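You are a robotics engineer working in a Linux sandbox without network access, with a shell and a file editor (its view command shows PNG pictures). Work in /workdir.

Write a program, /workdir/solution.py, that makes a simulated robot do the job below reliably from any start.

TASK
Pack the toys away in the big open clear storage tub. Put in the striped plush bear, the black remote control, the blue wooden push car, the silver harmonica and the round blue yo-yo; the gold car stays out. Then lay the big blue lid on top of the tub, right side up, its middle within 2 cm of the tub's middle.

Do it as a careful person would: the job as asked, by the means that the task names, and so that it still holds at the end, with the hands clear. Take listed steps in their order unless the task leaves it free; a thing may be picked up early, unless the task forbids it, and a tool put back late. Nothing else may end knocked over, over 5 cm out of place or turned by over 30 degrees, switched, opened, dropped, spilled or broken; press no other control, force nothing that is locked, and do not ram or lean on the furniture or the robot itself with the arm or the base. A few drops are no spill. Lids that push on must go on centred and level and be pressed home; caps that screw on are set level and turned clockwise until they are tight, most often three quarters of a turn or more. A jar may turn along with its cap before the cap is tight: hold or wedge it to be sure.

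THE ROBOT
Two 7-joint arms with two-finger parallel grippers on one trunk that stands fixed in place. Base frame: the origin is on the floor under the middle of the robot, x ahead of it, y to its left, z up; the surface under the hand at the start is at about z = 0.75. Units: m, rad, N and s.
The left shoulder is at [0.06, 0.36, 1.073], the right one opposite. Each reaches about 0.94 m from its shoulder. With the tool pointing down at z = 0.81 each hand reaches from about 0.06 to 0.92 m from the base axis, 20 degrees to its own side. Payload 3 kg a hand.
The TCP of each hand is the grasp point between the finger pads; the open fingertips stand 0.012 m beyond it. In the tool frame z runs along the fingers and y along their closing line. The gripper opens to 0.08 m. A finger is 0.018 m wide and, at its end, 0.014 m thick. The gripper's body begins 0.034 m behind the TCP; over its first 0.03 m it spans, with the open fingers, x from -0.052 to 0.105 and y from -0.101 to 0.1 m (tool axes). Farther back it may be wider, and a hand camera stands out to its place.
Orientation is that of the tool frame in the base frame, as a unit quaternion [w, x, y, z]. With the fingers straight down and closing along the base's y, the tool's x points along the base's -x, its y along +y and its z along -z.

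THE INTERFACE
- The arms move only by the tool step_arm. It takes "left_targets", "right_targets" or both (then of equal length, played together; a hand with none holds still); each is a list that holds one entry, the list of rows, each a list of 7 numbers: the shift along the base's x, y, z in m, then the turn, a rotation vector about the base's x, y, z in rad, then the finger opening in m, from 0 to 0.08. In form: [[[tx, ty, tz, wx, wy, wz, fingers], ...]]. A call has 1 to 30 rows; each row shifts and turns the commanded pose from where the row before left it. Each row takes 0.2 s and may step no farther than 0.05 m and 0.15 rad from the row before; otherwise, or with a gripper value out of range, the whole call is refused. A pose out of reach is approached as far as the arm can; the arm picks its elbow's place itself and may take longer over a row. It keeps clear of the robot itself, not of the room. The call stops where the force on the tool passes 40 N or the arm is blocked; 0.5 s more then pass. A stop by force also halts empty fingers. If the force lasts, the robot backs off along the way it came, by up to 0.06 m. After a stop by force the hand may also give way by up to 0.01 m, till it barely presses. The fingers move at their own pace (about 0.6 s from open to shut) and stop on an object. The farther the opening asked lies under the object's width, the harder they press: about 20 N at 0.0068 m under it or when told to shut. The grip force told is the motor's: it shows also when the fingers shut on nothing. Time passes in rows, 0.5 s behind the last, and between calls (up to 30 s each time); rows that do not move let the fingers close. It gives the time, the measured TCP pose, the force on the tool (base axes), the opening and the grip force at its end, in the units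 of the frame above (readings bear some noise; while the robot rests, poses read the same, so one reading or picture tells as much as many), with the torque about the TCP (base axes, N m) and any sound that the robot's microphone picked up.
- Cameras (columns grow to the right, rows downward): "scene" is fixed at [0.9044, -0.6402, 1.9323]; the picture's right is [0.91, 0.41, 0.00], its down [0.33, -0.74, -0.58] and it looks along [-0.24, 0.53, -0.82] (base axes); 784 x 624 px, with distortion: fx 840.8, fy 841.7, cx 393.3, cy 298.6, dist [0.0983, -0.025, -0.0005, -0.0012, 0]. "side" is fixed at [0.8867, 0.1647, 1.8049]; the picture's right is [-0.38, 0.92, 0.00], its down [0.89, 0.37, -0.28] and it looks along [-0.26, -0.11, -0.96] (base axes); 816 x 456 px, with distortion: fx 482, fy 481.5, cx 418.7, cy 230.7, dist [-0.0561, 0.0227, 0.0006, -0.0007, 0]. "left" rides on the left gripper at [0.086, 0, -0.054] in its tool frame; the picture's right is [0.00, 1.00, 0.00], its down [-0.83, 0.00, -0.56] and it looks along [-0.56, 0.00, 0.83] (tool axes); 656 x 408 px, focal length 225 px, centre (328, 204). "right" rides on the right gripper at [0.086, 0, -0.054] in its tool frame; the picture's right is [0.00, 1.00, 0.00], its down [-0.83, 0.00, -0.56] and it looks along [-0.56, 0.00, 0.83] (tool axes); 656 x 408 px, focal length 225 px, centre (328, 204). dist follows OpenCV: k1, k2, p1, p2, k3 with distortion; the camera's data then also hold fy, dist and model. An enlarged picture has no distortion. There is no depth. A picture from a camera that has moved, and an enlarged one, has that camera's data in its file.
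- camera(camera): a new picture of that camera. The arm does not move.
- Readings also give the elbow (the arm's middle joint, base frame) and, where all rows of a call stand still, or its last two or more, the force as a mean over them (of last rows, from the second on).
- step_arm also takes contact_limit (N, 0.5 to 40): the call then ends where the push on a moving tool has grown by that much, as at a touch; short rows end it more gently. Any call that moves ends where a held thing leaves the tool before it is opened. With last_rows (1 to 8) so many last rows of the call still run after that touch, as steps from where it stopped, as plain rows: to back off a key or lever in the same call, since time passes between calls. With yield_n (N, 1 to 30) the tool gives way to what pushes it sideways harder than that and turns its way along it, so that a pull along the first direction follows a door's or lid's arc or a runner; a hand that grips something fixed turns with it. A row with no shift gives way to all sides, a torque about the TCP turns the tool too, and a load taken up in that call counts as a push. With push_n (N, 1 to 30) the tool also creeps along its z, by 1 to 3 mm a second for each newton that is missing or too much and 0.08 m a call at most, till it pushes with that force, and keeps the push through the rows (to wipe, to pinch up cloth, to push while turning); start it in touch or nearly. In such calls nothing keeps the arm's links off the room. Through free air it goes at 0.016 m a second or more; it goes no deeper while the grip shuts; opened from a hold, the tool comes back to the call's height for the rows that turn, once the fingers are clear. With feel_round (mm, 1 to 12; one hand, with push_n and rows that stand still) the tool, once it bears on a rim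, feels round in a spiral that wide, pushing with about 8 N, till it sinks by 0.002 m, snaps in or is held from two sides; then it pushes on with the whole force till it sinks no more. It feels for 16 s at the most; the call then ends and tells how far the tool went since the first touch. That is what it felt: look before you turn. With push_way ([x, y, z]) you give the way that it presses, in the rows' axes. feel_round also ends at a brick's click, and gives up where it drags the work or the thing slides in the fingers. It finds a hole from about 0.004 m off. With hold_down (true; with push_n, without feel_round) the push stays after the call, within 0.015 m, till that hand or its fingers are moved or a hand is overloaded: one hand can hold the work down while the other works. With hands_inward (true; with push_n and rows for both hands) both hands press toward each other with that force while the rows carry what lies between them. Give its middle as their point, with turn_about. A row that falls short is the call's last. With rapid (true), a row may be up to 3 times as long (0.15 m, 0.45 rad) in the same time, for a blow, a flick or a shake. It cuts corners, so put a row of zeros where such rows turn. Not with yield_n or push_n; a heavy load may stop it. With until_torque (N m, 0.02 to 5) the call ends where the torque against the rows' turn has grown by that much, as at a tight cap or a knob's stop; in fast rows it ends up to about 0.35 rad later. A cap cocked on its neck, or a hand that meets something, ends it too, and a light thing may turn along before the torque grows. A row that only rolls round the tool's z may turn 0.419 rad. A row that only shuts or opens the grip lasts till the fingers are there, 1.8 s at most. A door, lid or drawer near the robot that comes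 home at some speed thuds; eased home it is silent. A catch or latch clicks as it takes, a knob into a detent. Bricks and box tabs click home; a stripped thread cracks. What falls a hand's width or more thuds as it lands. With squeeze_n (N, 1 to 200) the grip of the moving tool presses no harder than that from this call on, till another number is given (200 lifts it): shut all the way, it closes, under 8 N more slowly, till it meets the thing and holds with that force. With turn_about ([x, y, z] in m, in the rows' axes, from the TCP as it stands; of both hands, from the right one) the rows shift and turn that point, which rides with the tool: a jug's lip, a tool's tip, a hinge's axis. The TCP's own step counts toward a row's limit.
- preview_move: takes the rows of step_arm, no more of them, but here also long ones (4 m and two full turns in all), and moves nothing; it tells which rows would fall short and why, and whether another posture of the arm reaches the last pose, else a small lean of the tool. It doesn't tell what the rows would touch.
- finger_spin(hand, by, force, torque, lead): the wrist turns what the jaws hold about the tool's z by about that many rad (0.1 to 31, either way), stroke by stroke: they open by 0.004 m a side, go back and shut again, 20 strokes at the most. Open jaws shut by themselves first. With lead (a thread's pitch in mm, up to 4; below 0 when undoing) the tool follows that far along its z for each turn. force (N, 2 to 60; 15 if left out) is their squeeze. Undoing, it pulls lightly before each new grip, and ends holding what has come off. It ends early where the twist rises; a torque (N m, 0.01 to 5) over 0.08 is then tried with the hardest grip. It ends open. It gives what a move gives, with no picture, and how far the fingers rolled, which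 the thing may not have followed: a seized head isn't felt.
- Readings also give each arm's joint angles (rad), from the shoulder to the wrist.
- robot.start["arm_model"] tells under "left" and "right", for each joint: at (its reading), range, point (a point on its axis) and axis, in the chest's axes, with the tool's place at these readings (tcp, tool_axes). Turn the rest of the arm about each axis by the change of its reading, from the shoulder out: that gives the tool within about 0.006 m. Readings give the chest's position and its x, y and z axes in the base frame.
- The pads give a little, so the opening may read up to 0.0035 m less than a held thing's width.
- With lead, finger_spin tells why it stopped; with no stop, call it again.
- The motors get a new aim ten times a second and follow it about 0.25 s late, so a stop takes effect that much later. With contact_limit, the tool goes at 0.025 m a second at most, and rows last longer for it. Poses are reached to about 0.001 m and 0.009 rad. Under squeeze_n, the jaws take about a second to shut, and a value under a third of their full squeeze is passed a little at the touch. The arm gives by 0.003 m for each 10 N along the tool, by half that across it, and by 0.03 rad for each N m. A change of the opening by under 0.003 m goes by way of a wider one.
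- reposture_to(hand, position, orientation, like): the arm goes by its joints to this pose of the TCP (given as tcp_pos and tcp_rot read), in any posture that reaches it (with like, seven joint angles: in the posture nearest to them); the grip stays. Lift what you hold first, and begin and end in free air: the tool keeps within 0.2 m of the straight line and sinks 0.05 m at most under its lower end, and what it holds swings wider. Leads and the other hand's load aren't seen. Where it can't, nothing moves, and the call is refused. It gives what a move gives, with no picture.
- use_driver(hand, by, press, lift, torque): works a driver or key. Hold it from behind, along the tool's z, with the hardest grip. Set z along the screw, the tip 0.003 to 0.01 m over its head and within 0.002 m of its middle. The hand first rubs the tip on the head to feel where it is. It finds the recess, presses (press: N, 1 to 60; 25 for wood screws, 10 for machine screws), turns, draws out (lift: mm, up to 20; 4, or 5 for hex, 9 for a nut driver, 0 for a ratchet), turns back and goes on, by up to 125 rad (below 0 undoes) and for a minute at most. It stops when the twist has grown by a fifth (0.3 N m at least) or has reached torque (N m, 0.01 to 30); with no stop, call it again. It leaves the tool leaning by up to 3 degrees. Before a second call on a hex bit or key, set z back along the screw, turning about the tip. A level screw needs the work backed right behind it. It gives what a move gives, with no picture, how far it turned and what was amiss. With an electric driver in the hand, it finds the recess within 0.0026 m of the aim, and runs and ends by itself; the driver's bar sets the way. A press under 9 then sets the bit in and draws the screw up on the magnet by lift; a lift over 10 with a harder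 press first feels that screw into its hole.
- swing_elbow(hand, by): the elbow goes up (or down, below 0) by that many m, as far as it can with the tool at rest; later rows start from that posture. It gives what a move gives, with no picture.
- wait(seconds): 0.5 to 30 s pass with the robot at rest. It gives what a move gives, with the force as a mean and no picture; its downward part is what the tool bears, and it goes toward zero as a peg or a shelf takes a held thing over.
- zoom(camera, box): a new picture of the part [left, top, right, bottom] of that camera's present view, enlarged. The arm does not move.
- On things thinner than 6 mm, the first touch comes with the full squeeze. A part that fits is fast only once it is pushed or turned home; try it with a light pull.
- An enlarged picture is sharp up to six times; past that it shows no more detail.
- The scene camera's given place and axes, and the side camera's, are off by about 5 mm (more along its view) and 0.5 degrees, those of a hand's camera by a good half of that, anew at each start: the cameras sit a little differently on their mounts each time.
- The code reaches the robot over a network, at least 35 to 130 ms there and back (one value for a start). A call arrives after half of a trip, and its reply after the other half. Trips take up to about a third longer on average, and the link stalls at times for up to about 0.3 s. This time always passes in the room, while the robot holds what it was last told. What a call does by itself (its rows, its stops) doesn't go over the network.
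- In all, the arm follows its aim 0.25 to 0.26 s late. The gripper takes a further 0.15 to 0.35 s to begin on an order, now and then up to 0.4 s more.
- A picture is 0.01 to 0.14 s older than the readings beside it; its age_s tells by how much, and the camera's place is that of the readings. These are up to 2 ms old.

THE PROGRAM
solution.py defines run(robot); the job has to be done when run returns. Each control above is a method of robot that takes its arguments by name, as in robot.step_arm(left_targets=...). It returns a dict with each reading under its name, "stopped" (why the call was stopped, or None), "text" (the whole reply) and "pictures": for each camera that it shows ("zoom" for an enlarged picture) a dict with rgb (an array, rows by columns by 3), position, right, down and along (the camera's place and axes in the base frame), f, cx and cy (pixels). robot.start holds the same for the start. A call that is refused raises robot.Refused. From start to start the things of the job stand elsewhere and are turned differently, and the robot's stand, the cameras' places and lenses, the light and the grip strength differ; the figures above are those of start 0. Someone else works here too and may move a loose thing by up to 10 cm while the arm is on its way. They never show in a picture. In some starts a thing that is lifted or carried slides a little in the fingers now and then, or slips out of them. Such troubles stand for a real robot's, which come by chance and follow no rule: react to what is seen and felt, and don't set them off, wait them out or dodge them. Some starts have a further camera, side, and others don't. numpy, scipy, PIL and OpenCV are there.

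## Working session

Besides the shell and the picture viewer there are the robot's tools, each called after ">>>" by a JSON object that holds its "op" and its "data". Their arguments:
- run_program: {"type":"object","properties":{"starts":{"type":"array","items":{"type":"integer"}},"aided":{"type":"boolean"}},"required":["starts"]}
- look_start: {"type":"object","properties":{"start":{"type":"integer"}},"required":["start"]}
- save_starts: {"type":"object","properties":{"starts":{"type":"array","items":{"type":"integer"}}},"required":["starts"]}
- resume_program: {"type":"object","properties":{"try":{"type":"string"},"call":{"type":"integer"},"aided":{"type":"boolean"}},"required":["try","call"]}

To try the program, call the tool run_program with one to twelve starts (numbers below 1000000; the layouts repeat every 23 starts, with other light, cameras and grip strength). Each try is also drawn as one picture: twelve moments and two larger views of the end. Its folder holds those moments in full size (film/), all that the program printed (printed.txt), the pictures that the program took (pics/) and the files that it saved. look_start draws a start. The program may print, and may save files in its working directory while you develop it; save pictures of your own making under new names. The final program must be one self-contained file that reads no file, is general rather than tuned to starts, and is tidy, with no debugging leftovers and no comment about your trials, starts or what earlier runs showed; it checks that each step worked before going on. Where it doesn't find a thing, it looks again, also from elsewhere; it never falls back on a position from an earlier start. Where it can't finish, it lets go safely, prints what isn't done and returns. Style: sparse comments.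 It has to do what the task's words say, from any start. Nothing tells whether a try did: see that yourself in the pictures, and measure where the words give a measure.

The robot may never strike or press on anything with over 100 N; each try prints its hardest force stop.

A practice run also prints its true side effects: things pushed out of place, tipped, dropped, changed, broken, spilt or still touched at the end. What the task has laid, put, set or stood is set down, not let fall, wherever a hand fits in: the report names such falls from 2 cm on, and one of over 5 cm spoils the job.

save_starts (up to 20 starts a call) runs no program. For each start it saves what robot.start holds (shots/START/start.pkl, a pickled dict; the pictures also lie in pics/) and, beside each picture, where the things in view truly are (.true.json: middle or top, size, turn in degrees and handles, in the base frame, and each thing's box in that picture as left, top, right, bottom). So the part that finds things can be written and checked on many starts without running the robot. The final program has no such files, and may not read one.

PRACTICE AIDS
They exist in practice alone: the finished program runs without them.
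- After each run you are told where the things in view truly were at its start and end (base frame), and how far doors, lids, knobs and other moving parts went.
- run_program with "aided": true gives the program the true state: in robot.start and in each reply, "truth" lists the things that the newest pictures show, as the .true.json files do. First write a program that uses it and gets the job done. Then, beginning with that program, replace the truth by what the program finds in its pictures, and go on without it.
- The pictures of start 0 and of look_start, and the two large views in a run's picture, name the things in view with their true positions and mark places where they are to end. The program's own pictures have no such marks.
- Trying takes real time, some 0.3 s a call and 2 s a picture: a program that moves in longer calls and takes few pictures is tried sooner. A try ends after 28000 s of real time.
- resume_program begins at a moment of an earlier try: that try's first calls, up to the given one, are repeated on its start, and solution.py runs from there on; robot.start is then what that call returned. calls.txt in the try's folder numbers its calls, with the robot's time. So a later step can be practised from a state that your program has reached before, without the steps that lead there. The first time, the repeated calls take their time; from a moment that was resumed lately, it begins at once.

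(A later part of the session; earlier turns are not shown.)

View /workdir/v/a.png

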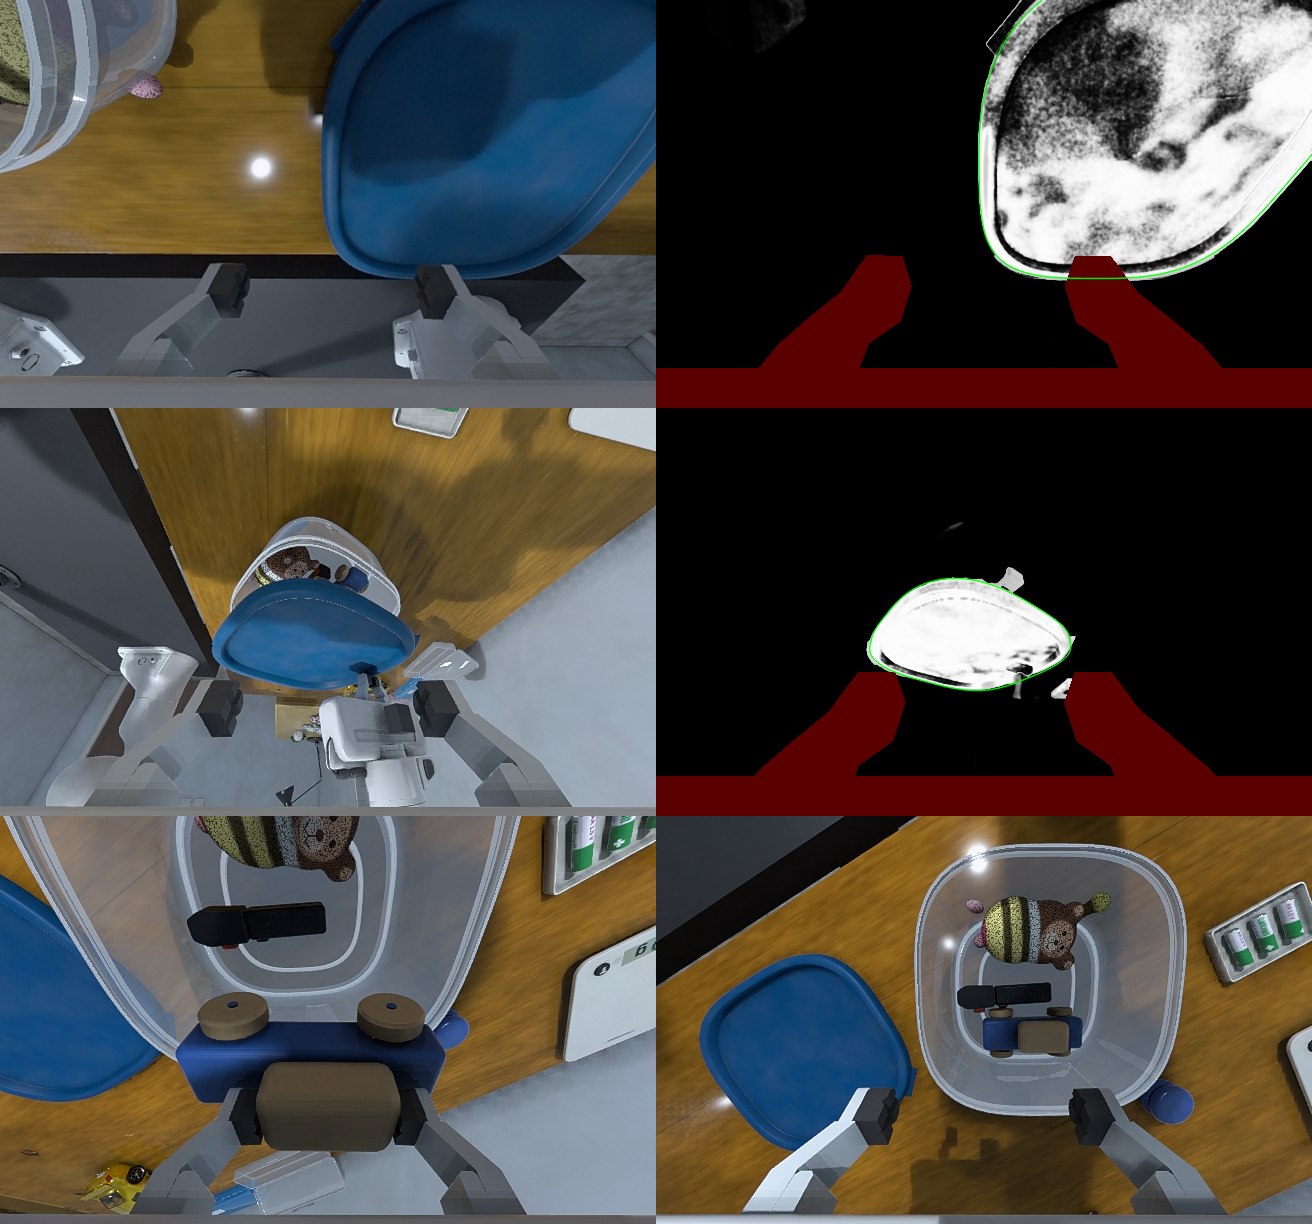

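```bash
cd /workdir && wc -l src/*.py && ls dev && ls
```

```text
  103 src/a_base.py
  202 src/b_models.py
  295 src/c_plan.py
  466 src/d_see.py
  124 src/e_arm.py
  203 src/f_world.py
  188 src/g_job.py
 1581 total
aid1.py
aid2.py
base.py
brief.sh
build.sh
data.py
dist.py
e1.pkl
e1.py
e2.py
e3.py
e4.py
e5.py
e6.py
e7.py
e8.py
e9.py
ed.py
geo.py
gmm.py
labels.py
lib.py
m13.pkl
m14.pkl
mont.py
mounts.pkl
old_job.py
px.pkl
sol.py
sol_012.py
t_find.py
t_hand.py
t_near.py
t_pack.py
t_tub.py
tr.py
truthpose.py
dev
pics
runs
shots
solution.py
src
start0
v
```

```bash
cd /workdir && cat src/a_base.py src/b_models.py
```

```text
"""Pack five toys into the clear tub and lay the blue lid on it."""
from collections import Counter
from contextlib import suppress
from dataclasses import dataclass, replace
from functools import cached_property, lru_cache
from itertools import product

import cv2
import numpy as np
from scipy.ndimage import gaussian_filter1d
from scipy.optimize import least_squares
from scipy.spatial.transform import Rotation

TABLE = 0.75
SIDES = {"left": 1, "right": -1}
OTHER = {"left": "right", "right": "left"}
SHOULDER = {side: np.array([0.06, 0.36 * s, 1.073]) for side, s in SIDES.items()}
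WRIST_REACH = 0.7165
OPEN = 0.08
UP = np.array([0.0, 0.0, 1.0])
DOWN = np.diag([-1.0, 1.0, -1.0, 1.0])
DEG = np.pi / 180


class Halt(Exception):
    """A move or a check went wrong, so the step is begun anew."""


class GiveUp(Exception):
    """The job cannot be finished."""


# ---------------------------------------------------------------- poses (4 x 4)

def shift(x=0.0, y=0.0, z=0.0):
    pose = np.eye(4)
    pose[:3, 3] = x, y, z
    return pose


def turn(x=0.0, y=0.0, z=0.0):
    pose = np.eye(4)
    pose[:3, :3] = cv2.Rodrigues(np.array([x, y, z], float))[0]
    return pose


def on_table(x, y, yaw, height=0.0):
    return shift(x, y, TABLE + height) @ turn(z=yaw)


def at_height(pose, z):
    return shift(z=z - pose[2, 3]) @ pose


def apply(pose, points):
    return np.asarray(points) @ pose[:3, :3].T + pose[:3, 3]


def yaw_of(pose):
    return np.arctan2(pose[1, 0], pose[0, 0])


def wrap(angle, period=2 * np.pi):
    return (angle + period / 2) % period - period / 2


def rotvec(pose):
    return Rotation.from_matrix(pose[:3, :3]).as_rotvec()


def gap(a, b):
    return np.linalg.norm(a[:2, 3] - b[:2, 3])


def unit(vector):
    return vector / max(np.linalg.norm(vector), 1e-9)


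def lean_and_yaw(side, tool):
    """Split a tool pose into its lean and a yaw that is unwrapped to suit the last joint."""
    axis = np.array([tool[1, 2], -tool[0, 2], 0.0])
    lean = unit(axis) * np.arccos(np.clip(-tool[2, 2], -1, 1))
    out = tool[:2, 3] - SHOULDER[side][:2]
    middle = np.arctan2(out[1], out[0]) - SIDES[side] * np.pi / 4
    twist = wrap(yaw_of(turn(*-lean) @ tool @ DOWN) - middle)
    return lean, middle + twist, twist


def wrist_of(side, tool, rise=0.0):
    along = tool[:3, 2]
    flange = tool[:3, 3] - 0.207 * along
    back = SHOULDER[side] + rise * UP - flange
    return flange + 0.088 * unit(back - along * (back @ along))


def reachable(side, tool, spare=0.0):
    stretch = np.linalg.norm(wrist_of(side, tool) - SHOULDER[side])
    if not 0.23 < stretch < WRIST_REACH - spare:
        return False
    outward = tool[:2, 2] @ unit(tool[:2, 3] - SHOULDER[side][:2])
    if outward > 0.25 + stretch:
        return False
    return abs(lean_and_yaw(side, tool)[2]) < 2.6


# ---------------------------------------------------------------- shapes

def box_skin(centre, half, step):
    axes = [np.linspace(-1, 1, max(2, int(np.ceil(2 * h / step)) + 1)) for h in half]
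    grid = np.stack(np.meshgrid(*axes), -1).reshape(-1, 3)
    return grid[np.abs(grid).max(1) == 1] * half + centre


def block(centre, half, powers=(10, 10), axis=2):
    """Points on a superellipsoid, which ranges from a ball (powers 2, 2) over a drum to a box."""
    cube = box_skin(np.zeros(3), half, 0.003) / half
    a, b, c = np.abs(np.roll(cube, 2 - axis, 1)).T
    n, m = powers
    return cube / (((a ** n + b ** n) ** (m / n) + c ** m) ** (1 / m))[:, None] * half + centre


# The upright flanks of glossy things mirror the table, so they have colours of their own.
GLOSSY = {"black": "black flank", "steel": "steel flank"}


class Part:
    """A convex piece of one colour."""

    def __init__(self, colour, skin):
        self.colour, self.skin = colour, skin
        self.low, self.high = skin.min(0), skin.max(0)
        ways = box_skin(np.zeros(3), np.ones(3), 0.2)
        self.hull = skin[np.unique((skin @ ways.T).argmax(0))]


@dataclass(frozen=True)
class Grip:
    """Where the TCP goes on a thing, the width there and the closing line's turn. A risky grip only draws it nearer."""
    x: float
    z: float
    width: float
    angle: float = 0.0
    y: float = 0.0
    risk: float = 0.0
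    leeway: float = 0.007


def underside(points, cell):
    points = points[np.argsort(points[:, 2])]
    return points[np.unique(np.round(points[:, :2] / cell), axis=0, return_index=True)[1]]


class Shape:
    """A thing in one way of lying: x along it, the origin under its middle.

    The first part bears the others. The period is the turn, in degrees, after which it looks the same.
    """

    def __init__(self, pieces, grips=(), roll=0, period=360):
        pieces = [(colour, apply(turn(x=roll * DEG), skin)) for colour, skin in pieces]
        body = np.vstack([skin for colour, skin in pieces if colour != "orange"])
        low, high = body.min(0), body.max(0)
        self.parts = []
        for colour, skin in pieces:
            skin = skin - (0, (low[1] + high[1]) / 2, low[2])
            if colour in GLOSSY:
                self.parts += [Part(colour, skin[skin[:, 2] > skin[:, 2].max() - 0.005]), Part(GLOSSY[colour], skin)]
            else:
                self.parts.append(Part(colour, skin))
        self.grips, self.period, self.round = grips, period, period == 0
        self.skin = np.vstack([part.skin for part in self.parts])
        self.hull = np.vstack([part.hull for part in self.parts])
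        self.height = high[2] - low[2]
        self.middle = np.array([0, 0, self.height / 2])
        self.sole = underside(self.skin, 0.005)


@dataclass(eq=False)
class Item:
    """The first shape is the usual one. The berth is along and across the tub, with the bear's wall below 0."""
    name: str
    shapes: list
    berth: tuple = ()
    soft: bool = False


def bear_shapes():
    body = block((0.002, 0, 0.0315), (0.052, 0.035, 0.0315), (2, 3), 0)
    pieces = []
    for colour, start, end in (("white", -0.0065, 0.005), ("fur", -1, -0.0065), ("wool", 0.005, 1)):
        band = body[(body[:, 0] > start - 0.003) & (body[:, 0] < end + 0.003)]
        pieces.append((colour, np.clip(band, (start, -1, -1), (end, 1, 1))))
    return [Shape(pieces, [Grip(0.0, 0.038, 0.066)] + [Grip(x, 0.038, 0.066, risk=2) for x in (-0.025, 0.025)])]


def remote_shapes():
    """Its keys are on a flank of its head, so only the handle is gripped."""
    pieces = [("black", block((-0.037, 0, 0.0155), (0.023, 0.0145, 0.0155), (4, 20))),
              ("black", block((0.022, 0, 0.0155), (0.037, 0.012, 0.014))),
              ("orange", block((-0.031, -0.0155, 0.017), (0.008, 0.002, 0.007)))]
    return [Shape(pieces, [Grip(0.024, 0.022, width), Grip(0.046, 0.022, width, risk=2)], roll)
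            for roll, width in ((0, 0.024), (180, 0.024), (90, 0.029), (-90, 0.029))]


def car_shapes():
    pieces = [("blue", block((0, 0, 0.024), (0.0625, 0.02, 0.015))),
              ("tan", block((-0.009, 0, 0.0505), (0.0285, 0.018, 0.0115), (8, 8)))]
    pieces += [("tan", block((x, y, 0.016), (0.016, 0.005, 0.016), (2, 10), 1))
               for x, y in product((-0.038, 0.038), (-0.026, 0.026))]
    upright = [Grip(-0.002, 0.054, 0.037), Grip(-0.009, 0.055, 0.057, np.pi / 2)]
    upright += [Grip(-0.009, 0.058, 0.057, np.pi / 2, y, 2 + 60 * abs(y)) for y in (-0.018, -0.009, 0.009, 0.018)]
    upright += [Grip(x, 0.058, 0.037, risk=2) for x in (-0.03, 0.013)]
    upright += [Grip(x, 0.032, 0.062, risk=2) for x in (-0.044, 0.044)]
    shapes = [Shape(pieces, upright)]
    for s in (1, -1):
        ends = [Grip(x, 0.046, 0.039, y=s * 0.0115, risk=2) for x in (-0.05, 0.042)]
        shapes.append(Shape(pieces, [Grip(0.0, 0.042, 0.053, y=-s * 0.0045)] + ends, s * 90))
    ends = [Grip(x, 0.048, 0.062, risk=2) for x in (-0.04, 0.04)]
    return shapes + [Shape(pieces, [Grip(0.0, 0.044, 0.04)] + ends, 180)]


def harmonica_shapes():
    pieces = [("steel", block((0, 0, 0.0105), (0.051, 0.014, 0.0105), (20, 10)))]
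    return [Shape(pieces, [Grip(x, z, width, risk=2 * (x != 0)) for x in (0.0, -0.034, 0.034)], roll, 180)
            for roll, z, width in ((0, 0.018, 0.028), (90, 0.021, 0.022))]


def yoyo_shapes():
    pieces = [("blue", block((0, 0, z), (0.0275, 0.0275, 0.0085), (2, 3))) for z in (0.0085, 0.0275)]
    # Pinched too far short of its middle, it squirts away.
    flat = [Grip(x, 0.029, 0.055, risk=risk, leeway=min(0.007, 0.0195 - x))
            for x, risk in ((0.0, 0), (0.006, 2), (0.01, 2.6), (0.013, 3.6), (0.0145, 4.8), (0.016, 6.5), (0.0175, 10))]
    on_edge = [Grip(0.0, 0.036, 0.036)] + [Grip(x, 0.036, 0.036, risk=2) for x in (-0.014, 0.014)]
    return [Shape(pieces, flat, period=0), Shape(pieces, on_edge, 90, 180)]


BEAR = Item("plush bear", bear_shapes(), (0.0, -0.062), soft=True)
REMOTE = Item("remote control", remote_shapes(), (-0.034, 0.006))
CAR = Item("push car", car_shapes(), (-0.014, 0.057))
HARMONICA = Item("harmonica", harmonica_shapes(), (-0.036, 0.006))
YOYO = Item("yo-yo", yoyo_shapes(), (0.058, -0.006))
TOYS = (BEAR, REMOTE, CAR, HARMONICA, YOYO)

TUB_RIM, TUB_HEIGHT, TUB_FLOOR = 0.1205, 0.108, 0.004
TUB_WALL, TUB_TAPER = 0.0975, 0.182
HEADROOM = 0.096
LID_BEAD, LID_SEAT = 0.1212, 0.100


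def squircle(half, z, count=96, power=3.08):
    angle = np.linspace(0, 2 * np.pi, count, endpoint=False)
    c, s = np.cos(angle), np.sin(angle)
    radius = half / (np.abs(c) ** power + np.abs(s) ** power) ** (1 / power)
    return np.column_stack([radius * c, radius * s, np.full(count, z)])


TUB = Shape([("milky", np.vstack([squircle(0.099, 0), squircle(0.123, TUB_HEIGHT)]))])
LID_RINGS = (0.1269, 0), (0.1259, 0.0115), (0.122, 0.014), (0.117, 0.014), (0.112, 0.014)
LID_SHAPE = Shape([("azure", np.vstack([squircle(half, z, 160) for half, z in LID_RINGS]))], period=90)
LID = Item("lid", [LID_SHAPE])

# Sections of a finger: tool z, and how far its two faces lie outside the pad.
FINGER = ((0.012, 0, 0.014), (0.004, 0, 0.015), (-0.006, 0, 0.016), (-0.015, 0.01, 0.021), (-0.025, 0.01, 0.026))


@lru_cache(maxsize=None)
def hand_skin(opening):
    """Points on the fingers, the gripper's body, its camera and the wrist, in the tool frame."""
    lens = shift(0.0925, 0, -0.066) @ turn(y=-34 * DEG)
    stalk = shift(0.055, 0, -0.086) @ turn(y=-20 * DEG)
    skins = [box_skin((0, 0, -0.073), (0.021, 0.1, 0.038), 0.008),
             box_skin((0, 0, -0.085), (0.031, 0.05, 0.025), 0.012),
             box_skin((-0.038, 0, -0.066), (0.014, 0.016, 0.02), 0.008),
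             apply(lens, box_skin((0, 0, 0), (0.012, 0.012, 0.012), 0.008)),
             apply(stalk, box_skin((0, 0, 0), (0.03, 0.005, 0.005), 0.008)),
             box_skin((0, -0.06, -0.135), (0.025, 0.03, 0.02), 0.015)]
    skins += [squircle(0.046, z, 24, 2) for z in np.arange(-0.25, -0.11, 0.015)]
    for s in (-1, 1):
        for z, inner, outer in FINGER:
            centre = (0, s * (opening + inner + outer) / 2, z)
            skins.append(box_skin(centre, (0.0095, (outer - inner) / 2, 0), 0.005))
    return np.unique(np.vstack(skins), axis=0)


@dataclass
class Sighting:
    shape: Shape
    pose: np.ndarray
    score: float = 0.0

    @property
    def middle(self):
        return apply(self.pose, self.shape.middle)

    @property
    def tilt(self):
        return np.arccos(min(1, self.pose[2, 2]))

    @property
    def bottom(self):
        return apply(self.pose, self.shape.hull)[:, 2].min()

    @property
    def top(self):
        return apply(self.pose, self.shape.hull)[:, 2].max()
```

```bash
cd /workdir && cat src/c_plan.py
```

```text
# ---------------------------------------------------------------- planning

CELL = 0.002
CORNER = np.array([0.0, -1.0])
GRID = np.stack(np.meshgrid(np.arange(680), np.arange(1000), indexing="ij"), -1) * CELL + CORNER


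def disc(radius):
    return cv2.getStructuringElement(cv2.MORPH_ELLIPSE, (2 * int(round(radius)) + 1,) * 2)


def squircle_norm(pose, points, power=3.08):
    local = (points - pose[:2, 3]) @ pose[:2, :2]
    return (np.abs(local) ** power).sum(-1) ** (1 / power)


class Relief:
    """Heights over the table on a fine grid; all that is under a height counts as solid."""

    def __init__(self, z=None):
        self.z = np.zeros(GRID.shape[:2], np.float32) if z is None else z.astype(np.float32)

    def __or__(self, other):
        return Relief(np.maximum(self.z, other.z))

    def index(self, points):
        cells = np.rint((points[..., :2] - CORNER) / CELL).astype(np.int32)
        return cells[..., 0] * self.z.shape[1] + cells[..., 1]

    def at(self, points):
        return self.z.take(self.index(points), mode="clip")

    def with_thing(self, thing):
        points = apply(thing.pose, thing.shape.skin)
        z = np.zeros_like(self.z)
        np.maximum.at(z.reshape(-1), self.index(points) % z.size, points[:, 2] - TABLE)
        return self | Relief(cv2.morphologyEx(z, cv2.MORPH_CLOSE, disc(2)))

    def with_tub(self, tub):
        i, j = ((tub[:2, 3] - CORNER) / CELL).astype(int)
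        window = np.s_[max(0, i - 80):i + 80, max(0, j - 80):j + 80]
        norm = squircle_norm(tub, GRID[window])
        z = np.zeros_like(self.z)
        z[window] = np.clip((norm - TUB_WALL) / TUB_TAPER, TUB_FLOOR, TUB_HEIGHT) * (norm < TUB_RIM + 0.003)
        return self | Relief(z)

    def grown(self, margin):
        return Relief(cv2.dilate(self.z, disc(margin / CELL)))

    def overlap(self, points):
        """How far the deepest of these points lies under the relief."""
        return (self.at(points) + TABLE - points[:, 2]).max()

    def landing(self, offsets, spots):
        """The height at which a cloud of points, lowered at each spot, first touches."""
        index = self.index(spots)[:, None] + self.index(offsets[:, :2] + CORNER)
        return (self.z.take(index, mode="clip") - offsets[:, 2].astype(np.float32)).max(1)


@dataclass
class Grasp:
    side: str
    tool: np.ndarray
    held: np.ndarray
    grip: Grip
    opening: float
    cost: float


@dataclass
class Stow:
    tool: np.ndarray
    rest: np.ndarray
    fall: float
    cost: float


def forearm_skin(side, tool):
    """Points round the wrist joint and the forearm, which holds it from the inner side."""
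    wrist = wrist_of(side, tool, 0.2)
    inward = SIDES[side] * unit(np.cross(wrist - tool[:3, 3], tool[:3, 2]))
    back = SHOULDER[side] + 0.2 * UP - wrist
    back = unit(back - inward * (back @ inward))
    frame = shift(*wrist)
    frame[:3, :3] = np.column_stack([back, np.cross(inward, back), inward])
    rings = [squircle(radius, z, 24, 2) for z, radius in zip(np.linspace(-0.055, 0.125, 10), [0.04] + [0.05] * 8 + [0.035])]
    rings += [squircle(0.047, d, 24, 2)[:, ::-1] + (0, 0, 0.08 - 0.35 * d) for d in np.arange(0.02, 0.24, 0.015)]
    return apply(frame, np.vstack(rings))


def repeats(tool, tried):
    return sum(gap(tool, old) < 0.012 and np.abs(tool - old)[:3, :3].max() < 0.2 for old in tried)


def approaches(toy, thing):
    """The reachable tool poses for each grip, with how the thing then sits in the hand and a cost for leaning."""
    shape = thing.shape
    turns = np.arange(0, 360, 10) if shape.round else (0, 180)
    rolls = (0, 8, -8) if shape.round else (0, 8, -8, 16, -16, 24, -24)
    skews = (0,) if shape.round or toy.soft else (0, 15, -15)
    pitches = [0] + [s * pitch for pitch in (8, 16, 24, 30, 34, 38, 42, 46) for s in (1, -1)]
    for half_turn, roll, skew, pitch in product(turns, rolls, skews, pitches):
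        lying = thing.pose @ turn(z=half_turn * DEG) if shape.round else thing.pose
        pitched = turn(y=pitch * DEG) @ DOWN
        attitude = turn(z=skew * DEG) @ turn(x=roll * DEG) @ pitched
        cost = abs(pitch) / 16 + abs(roll) / (16 if toy.soft else 5) + abs(skew) / 5
        sides = list(SIDES)
        for grip in shape.grips:
            square = shift(grip.x, grip.y, grip.z) @ turn(z=0 if shape.round else grip.angle + half_turn * DEG)
            tool = lying @ square @ attitude
            for side in [side for side in sides if reachable(side, tool)]:
                # A hard thing squares itself to the pads as they shut.
                held = np.linalg.inv(square @ (attitude if toy.soft else pitched))
                yield Grasp(side, tool, held, grip, OPEN, cost + grip.risk + 0.6 * (not reachable(side, tool, 0.006)))
                if shape.round:
                    sides.remove(side)


def grasps(toy, thing, others, tried):
    """The ways to grip a thing from above, the plainest and roomiest first."""
    own = Relief().with_thing(thing)
    tight, roomy = others.grown(0.003), others.grown(0.012)
    sole = apply(thing.pose, thing.shape.sole)
    wedged = max(0, tight.overlap(sole))
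    found = []
    for grasp in approaches(toy, thing):
        options = []
        for slack, slack_cost in ((0.024, 0.0), (0.012, 0.7)):
            opening = min(OPEN, grasp.grip.width + slack)
            hand = apply(grasp.tool, hand_skin(opening))
            if own.overlap(hand) <= (0.012 if toy.soft else -0.001) and hand[:, 2].min() > TABLE + 0.002:
                squeeze = 600 * max(0, tight.overlap(hand) + 0.002) + min(1, 100 * max(0, roomy.overlap(hand) + 0.003))
                options.append((slack_cost + squeeze, opening))
        if options:
            cost, opening = min(options)
            squared = np.c_[apply(grasp.tool @ grasp.held, thing.shape.sole)[:, :2], sole[:, 2]]
            cost += 300 * max(0, tight.overlap(squared) - wedged)
            cost += 600 * max(0, roomy.overlap(forearm_skin(grasp.side, grasp.tool))) + repeats(grasp.tool, tried)
            found.append(replace(grasp, opening=opening, cost=grasp.cost + cost))
    return sorted(found, key=lambda grasp: grasp.cost)


def release_opening(toy, grip):
    return min(OPEN, grip.width + (0.008 if toy.soft else 0.007))


def berth_frames(tub, packed):
    """The turns and mirrorings of the packing pattern that best agree with what is in the tub."""
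    frames = [tub @ turn(z=k * np.pi / 2) @ np.diag([mirror, 1.0, 1.0, 1.0])
              for k, mirror in product(range(4), (1, -1))]
    misfit = np.array([sum(gap(frame @ shift(*toy.berth), thing.pose) for toy, thing in packed.items())
                       for frame in frames])
    return [frame for frame, off in zip(frames, misfit) if off < misfit.min() + 0.02]


class Packer:
    """Finds where a held toy can be set down in the tub: low, steady, and with room for the hand."""

    def __init__(self, tub, packed, margin=0.0):
        self.tub = tub
        self.frames = berth_frames(tub, packed)
        walls, hard, soft = Relief().with_tub(tub), Relief(), Relief()
        for toy, thing in packed.items():
            if toy.soft:
                soft = soft.with_thing(thing)
            else:
                hard = hard.with_thing(thing)
        self.ground = walls | hard | soft
        self.padded = walls.grown(0.004 + margin) | hard.grown(0.002 + margin / 2) | soft
        steps = np.arange(-0.072, 0.073, 0.004)
        spots = np.stack(np.meshgrid(steps, steps), -1).reshape(-1, 2) + np.rint(tub[:2, 3] / CELL) * CELL
        self.spots = spots[squircle_norm(tub, spots) < 0.072]

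    def best(self, toy, shape, grasp):
        stow = self.search(toy, shape, grasp, 0.022, 30 if shape.round else 90)
        if stow is None or stow.cost > 0.04:
            other = self.search(toy, shape, grasp, 1.0, 22.5)
            if other is not None and (stow is None or other.cost < stow.cost):
                stow = other
        return stow

    def search(self, toy, shape, grasp, stray, yaw_step):
        hand = hand_skin(release_opening(toy, grasp.grip))
        to_tool = shift(*-shape.middle) @ np.linalg.inv(grasp.held)
        rolls = (0, 15, -15, 24, -24, 30, -30, 36, -36) if toy.soft else (0, 7, -7, 14, -14)
        pitches = (0, 10, -10, 20, -20, 30, -30) if shape.round else (0, 8, -8)
        quarters = [(shape.sole[:, 0] * a > 0.004) & (shape.sole[:, 1] * b > 0.003)
                    for a, b in product((1, -1), repeat=2)]
        bed = self.ground if toy.soft else self.padded
        pull = 1.5 if toy.soft else 0.5
        best = None
        for yaw in yaw_of(self.tub) + np.arange(0, 360, yaw_step) * DEG:
            off = np.min([np.linalg.norm(self.spots - (frame @ shift(*toy.berth))[:2, 3], axis=1)
                          + (0 if shape.round else 0.04 * abs(wrap(yaw - yaw_of(frame), np.pi)))
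                          for frame in self.frames], 0)
            spots, off = self.spots[off < stray], off[off < stray]
            if not len(spots):
                continue
            sole = apply(turn(z=yaw), shape.sole)
            props = np.array([self.ground.landing(sole[quarter], spots) for quarter in quarters])
            rest, wobble = props.mean(0), np.ptp(props, axis=0)
            top = props.max(0) + shape.height + 0.3 * wobble
            base = 0.3 * rest + 0.5 * wobble + pull * off + 10 * np.maximum(0, top - HEADROOM)
            for roll, pitch in product(rolls, pitches):
                tilt_cost = (abs(roll) * (0.2 if toy.soft else 1) + abs(pitch)) * 0.0003
                keep = np.flatnonzero(base + tilt_cost < (best.cost if best else 1.0))
                if not len(keep):
                    continue
                attitude = turn(z=yaw) @ turn(y=pitch * DEG) @ turn(x=roll * DEG)
                cloud = apply(attitude @ to_tool, hand)
                cloud = cloud[cloud[:, 2] < TUB_HEIGHT - shape.middle[2]]
                height = np.maximum(self.padded.landing(cloud, spots[keep]) + 0.001,
                                    bed.landing(apply(attitude, shape.sole - shape.middle), spots[keep]))
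                fall = np.maximum(0, height - shape.middle[2] - rest[keep])
                cost = base[keep] + tilt_cost + fall + 2 * np.maximum(0, fall - 0.015)
                for i in np.argsort(cost)[:6]:
                    if best and cost[i] >= best.cost:
                        break
                    tool = shift(*spots[keep[i]], TABLE + height[i]) @ attitude @ to_tool
                    if reachable(grasp.side, tool, 0.006) and reachable(grasp.side, shift(z=0.17) @ tool, 0.003):
                        best = Stow(tool, on_table(*spots[keep[i]], yaw, rest[keep[i]]), fall[i], cost[i])
                        break
        return best


def plan_stow(toy, thing, options, packer):
    """The grasp that gives the best pick and set-down together, with that set-down."""
    best, stows = None, {}
    for grasp in options:
        if (best and grasp.cost > best[0] - 0.3) or len(stows) >= 24:
            break
        key = (grasp.side, np.round(grasp.held, 3).tobytes())
        if grasp.grip.risk or key in stows:
            continue
        stow = stows[key] = packer.best(toy, thing.shape, grasp)
        if stow and (best is None or grasp.cost + 100 * stow.cost < best[0]):
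            best = (grasp.cost + 100 * stow.cost, grasp, stow)
    return best and best[1:]


def plan_draw(thing, options, others, tub):
    """A grasp, a free place that is easier to pick from, and the lift needed on the way there."""
    sole = apply(thing.pose, thing.shape.sole) - thing.pose[:3, 3]
    spots = GRID[::5, ::5].reshape(-1, 2)
    way = np.linalg.norm(spots - thing.pose[:2, 3], axis=1)
    spots, way = spots[way < 0.3], way[way < 0.3]
    near = others.grown(0.012)
    cost = 4 * way + 1000 * near.landing(sole, spots) + 30 * others.grown(0.034).landing(sole, spots)
    cost += 30 * np.maximum(0, 0.245 - squircle_norm(tub, spots)) + 100 * (spots[:, 0] < 0.42)
    stretch = {side: np.linalg.norm(spots - SHOULDER[side][:2], axis=1) for side in SIDES}
    packers = [side for side in SIDES if np.linalg.norm(tub[:2, 3] - SHOULDER[side][:2]) < 0.78] or SIDES
    cost += 40 * np.maximum(0, np.min([stretch[side] for side in packers], 0) - 0.775)
    best = None
    for grasp in options[:12]:
        hand = apply(grasp.tool, hand_skin(grasp.opening))
        body = np.vstack([hand, forearm_skin(grasp.side, grasp.tool)[::3], sole + thing.pose[:3, 3]])
        body = body[near.at(body) + TABLE < body[:, 2] + 0.001]
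        for i in np.argsort(cost)[:40]:
            if cost[i] > 8 or (best and grasp.cost + cost[i] > best[0]):
                break
            move = np.append(spots[i] - thing.pose[:2, 3], TABLE - thing.pose[2, 3])
            tool = shift(*move) @ grasp.tool
            if not reachable(grasp.side, tool):
                continue
            clash = max(0, near.overlap(hand + move), near.overlap(forearm_skin(grasp.side, tool)))
            hurdle = max(near.overlap(body + k * move * (1, 1, 0)) for k in np.linspace(0.1, 1, 10))
            lift = 0.0015 if hurdle < 0.001 else hurdle + 0.015 / (1 + grasp.grip.risk)
            total = grasp.cost + cost[i] + 600 * clash + (10 + 20 * grasp.grip.risk ** 2) * lift
            if lift < 0.14 and (best is None or total < best[0]):
                best = (total, grasp, move, lift)
    return best and best[1:]


def plan_lid(lid, tub, others, tried):
    """A grasp on the lid's bead, and the lid's pose on the tub."""
    near = others.grown(0.012)
    grip, opening = Grip(0.0, 0.017, 0.016, y=LID_BEAD), 0.04
    plans = []
    for side, edge, half_turn, quarter in product(SIDES, range(4), (0, np.pi), range(4)):
        pinch = turn(z=edge * np.pi / 2) @ shift(0, grip.y, grip.z) @ turn(z=half_turn) @ DOWN
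        seat = shift(z=LID_SEAT) @ turn(z=quarter * np.pi / 2)
        goal = tub @ seat
        tools = [lid @ pinch, goal @ pinch]
        if not all(reachable(side, shift(z=dz) @ tool, 0.01) for tool in tools for dz in (0, 0.1)):
            continue
        outer = [SIDES[side] * (tool[1, 3] - thing[1, 3]) / LID_BEAD for tool, thing in zip(tools, (lid, goal))]
        cost = abs(wrap(yaw_of(goal) - yaw_of(lid))) - 0.5 * outer[1] - 0.2 * outer[0] + repeats(tools[0], tried)
        cost += 0.2 * sum(abs(lean_and_yaw(side, tool)[2]) for tool in tools)
        cost += 600 * max(0, near.overlap(apply(tools[0], hand_skin(opening))))
        plans.append((Grasp(side, tools[0], np.linalg.inv(pinch), grip, opening, cost), seat))
    if not plans:
        raise Halt("no hand reaches both the lid and the tub")
    return min(plans, key=lambda plan: plan[0].cost)
```

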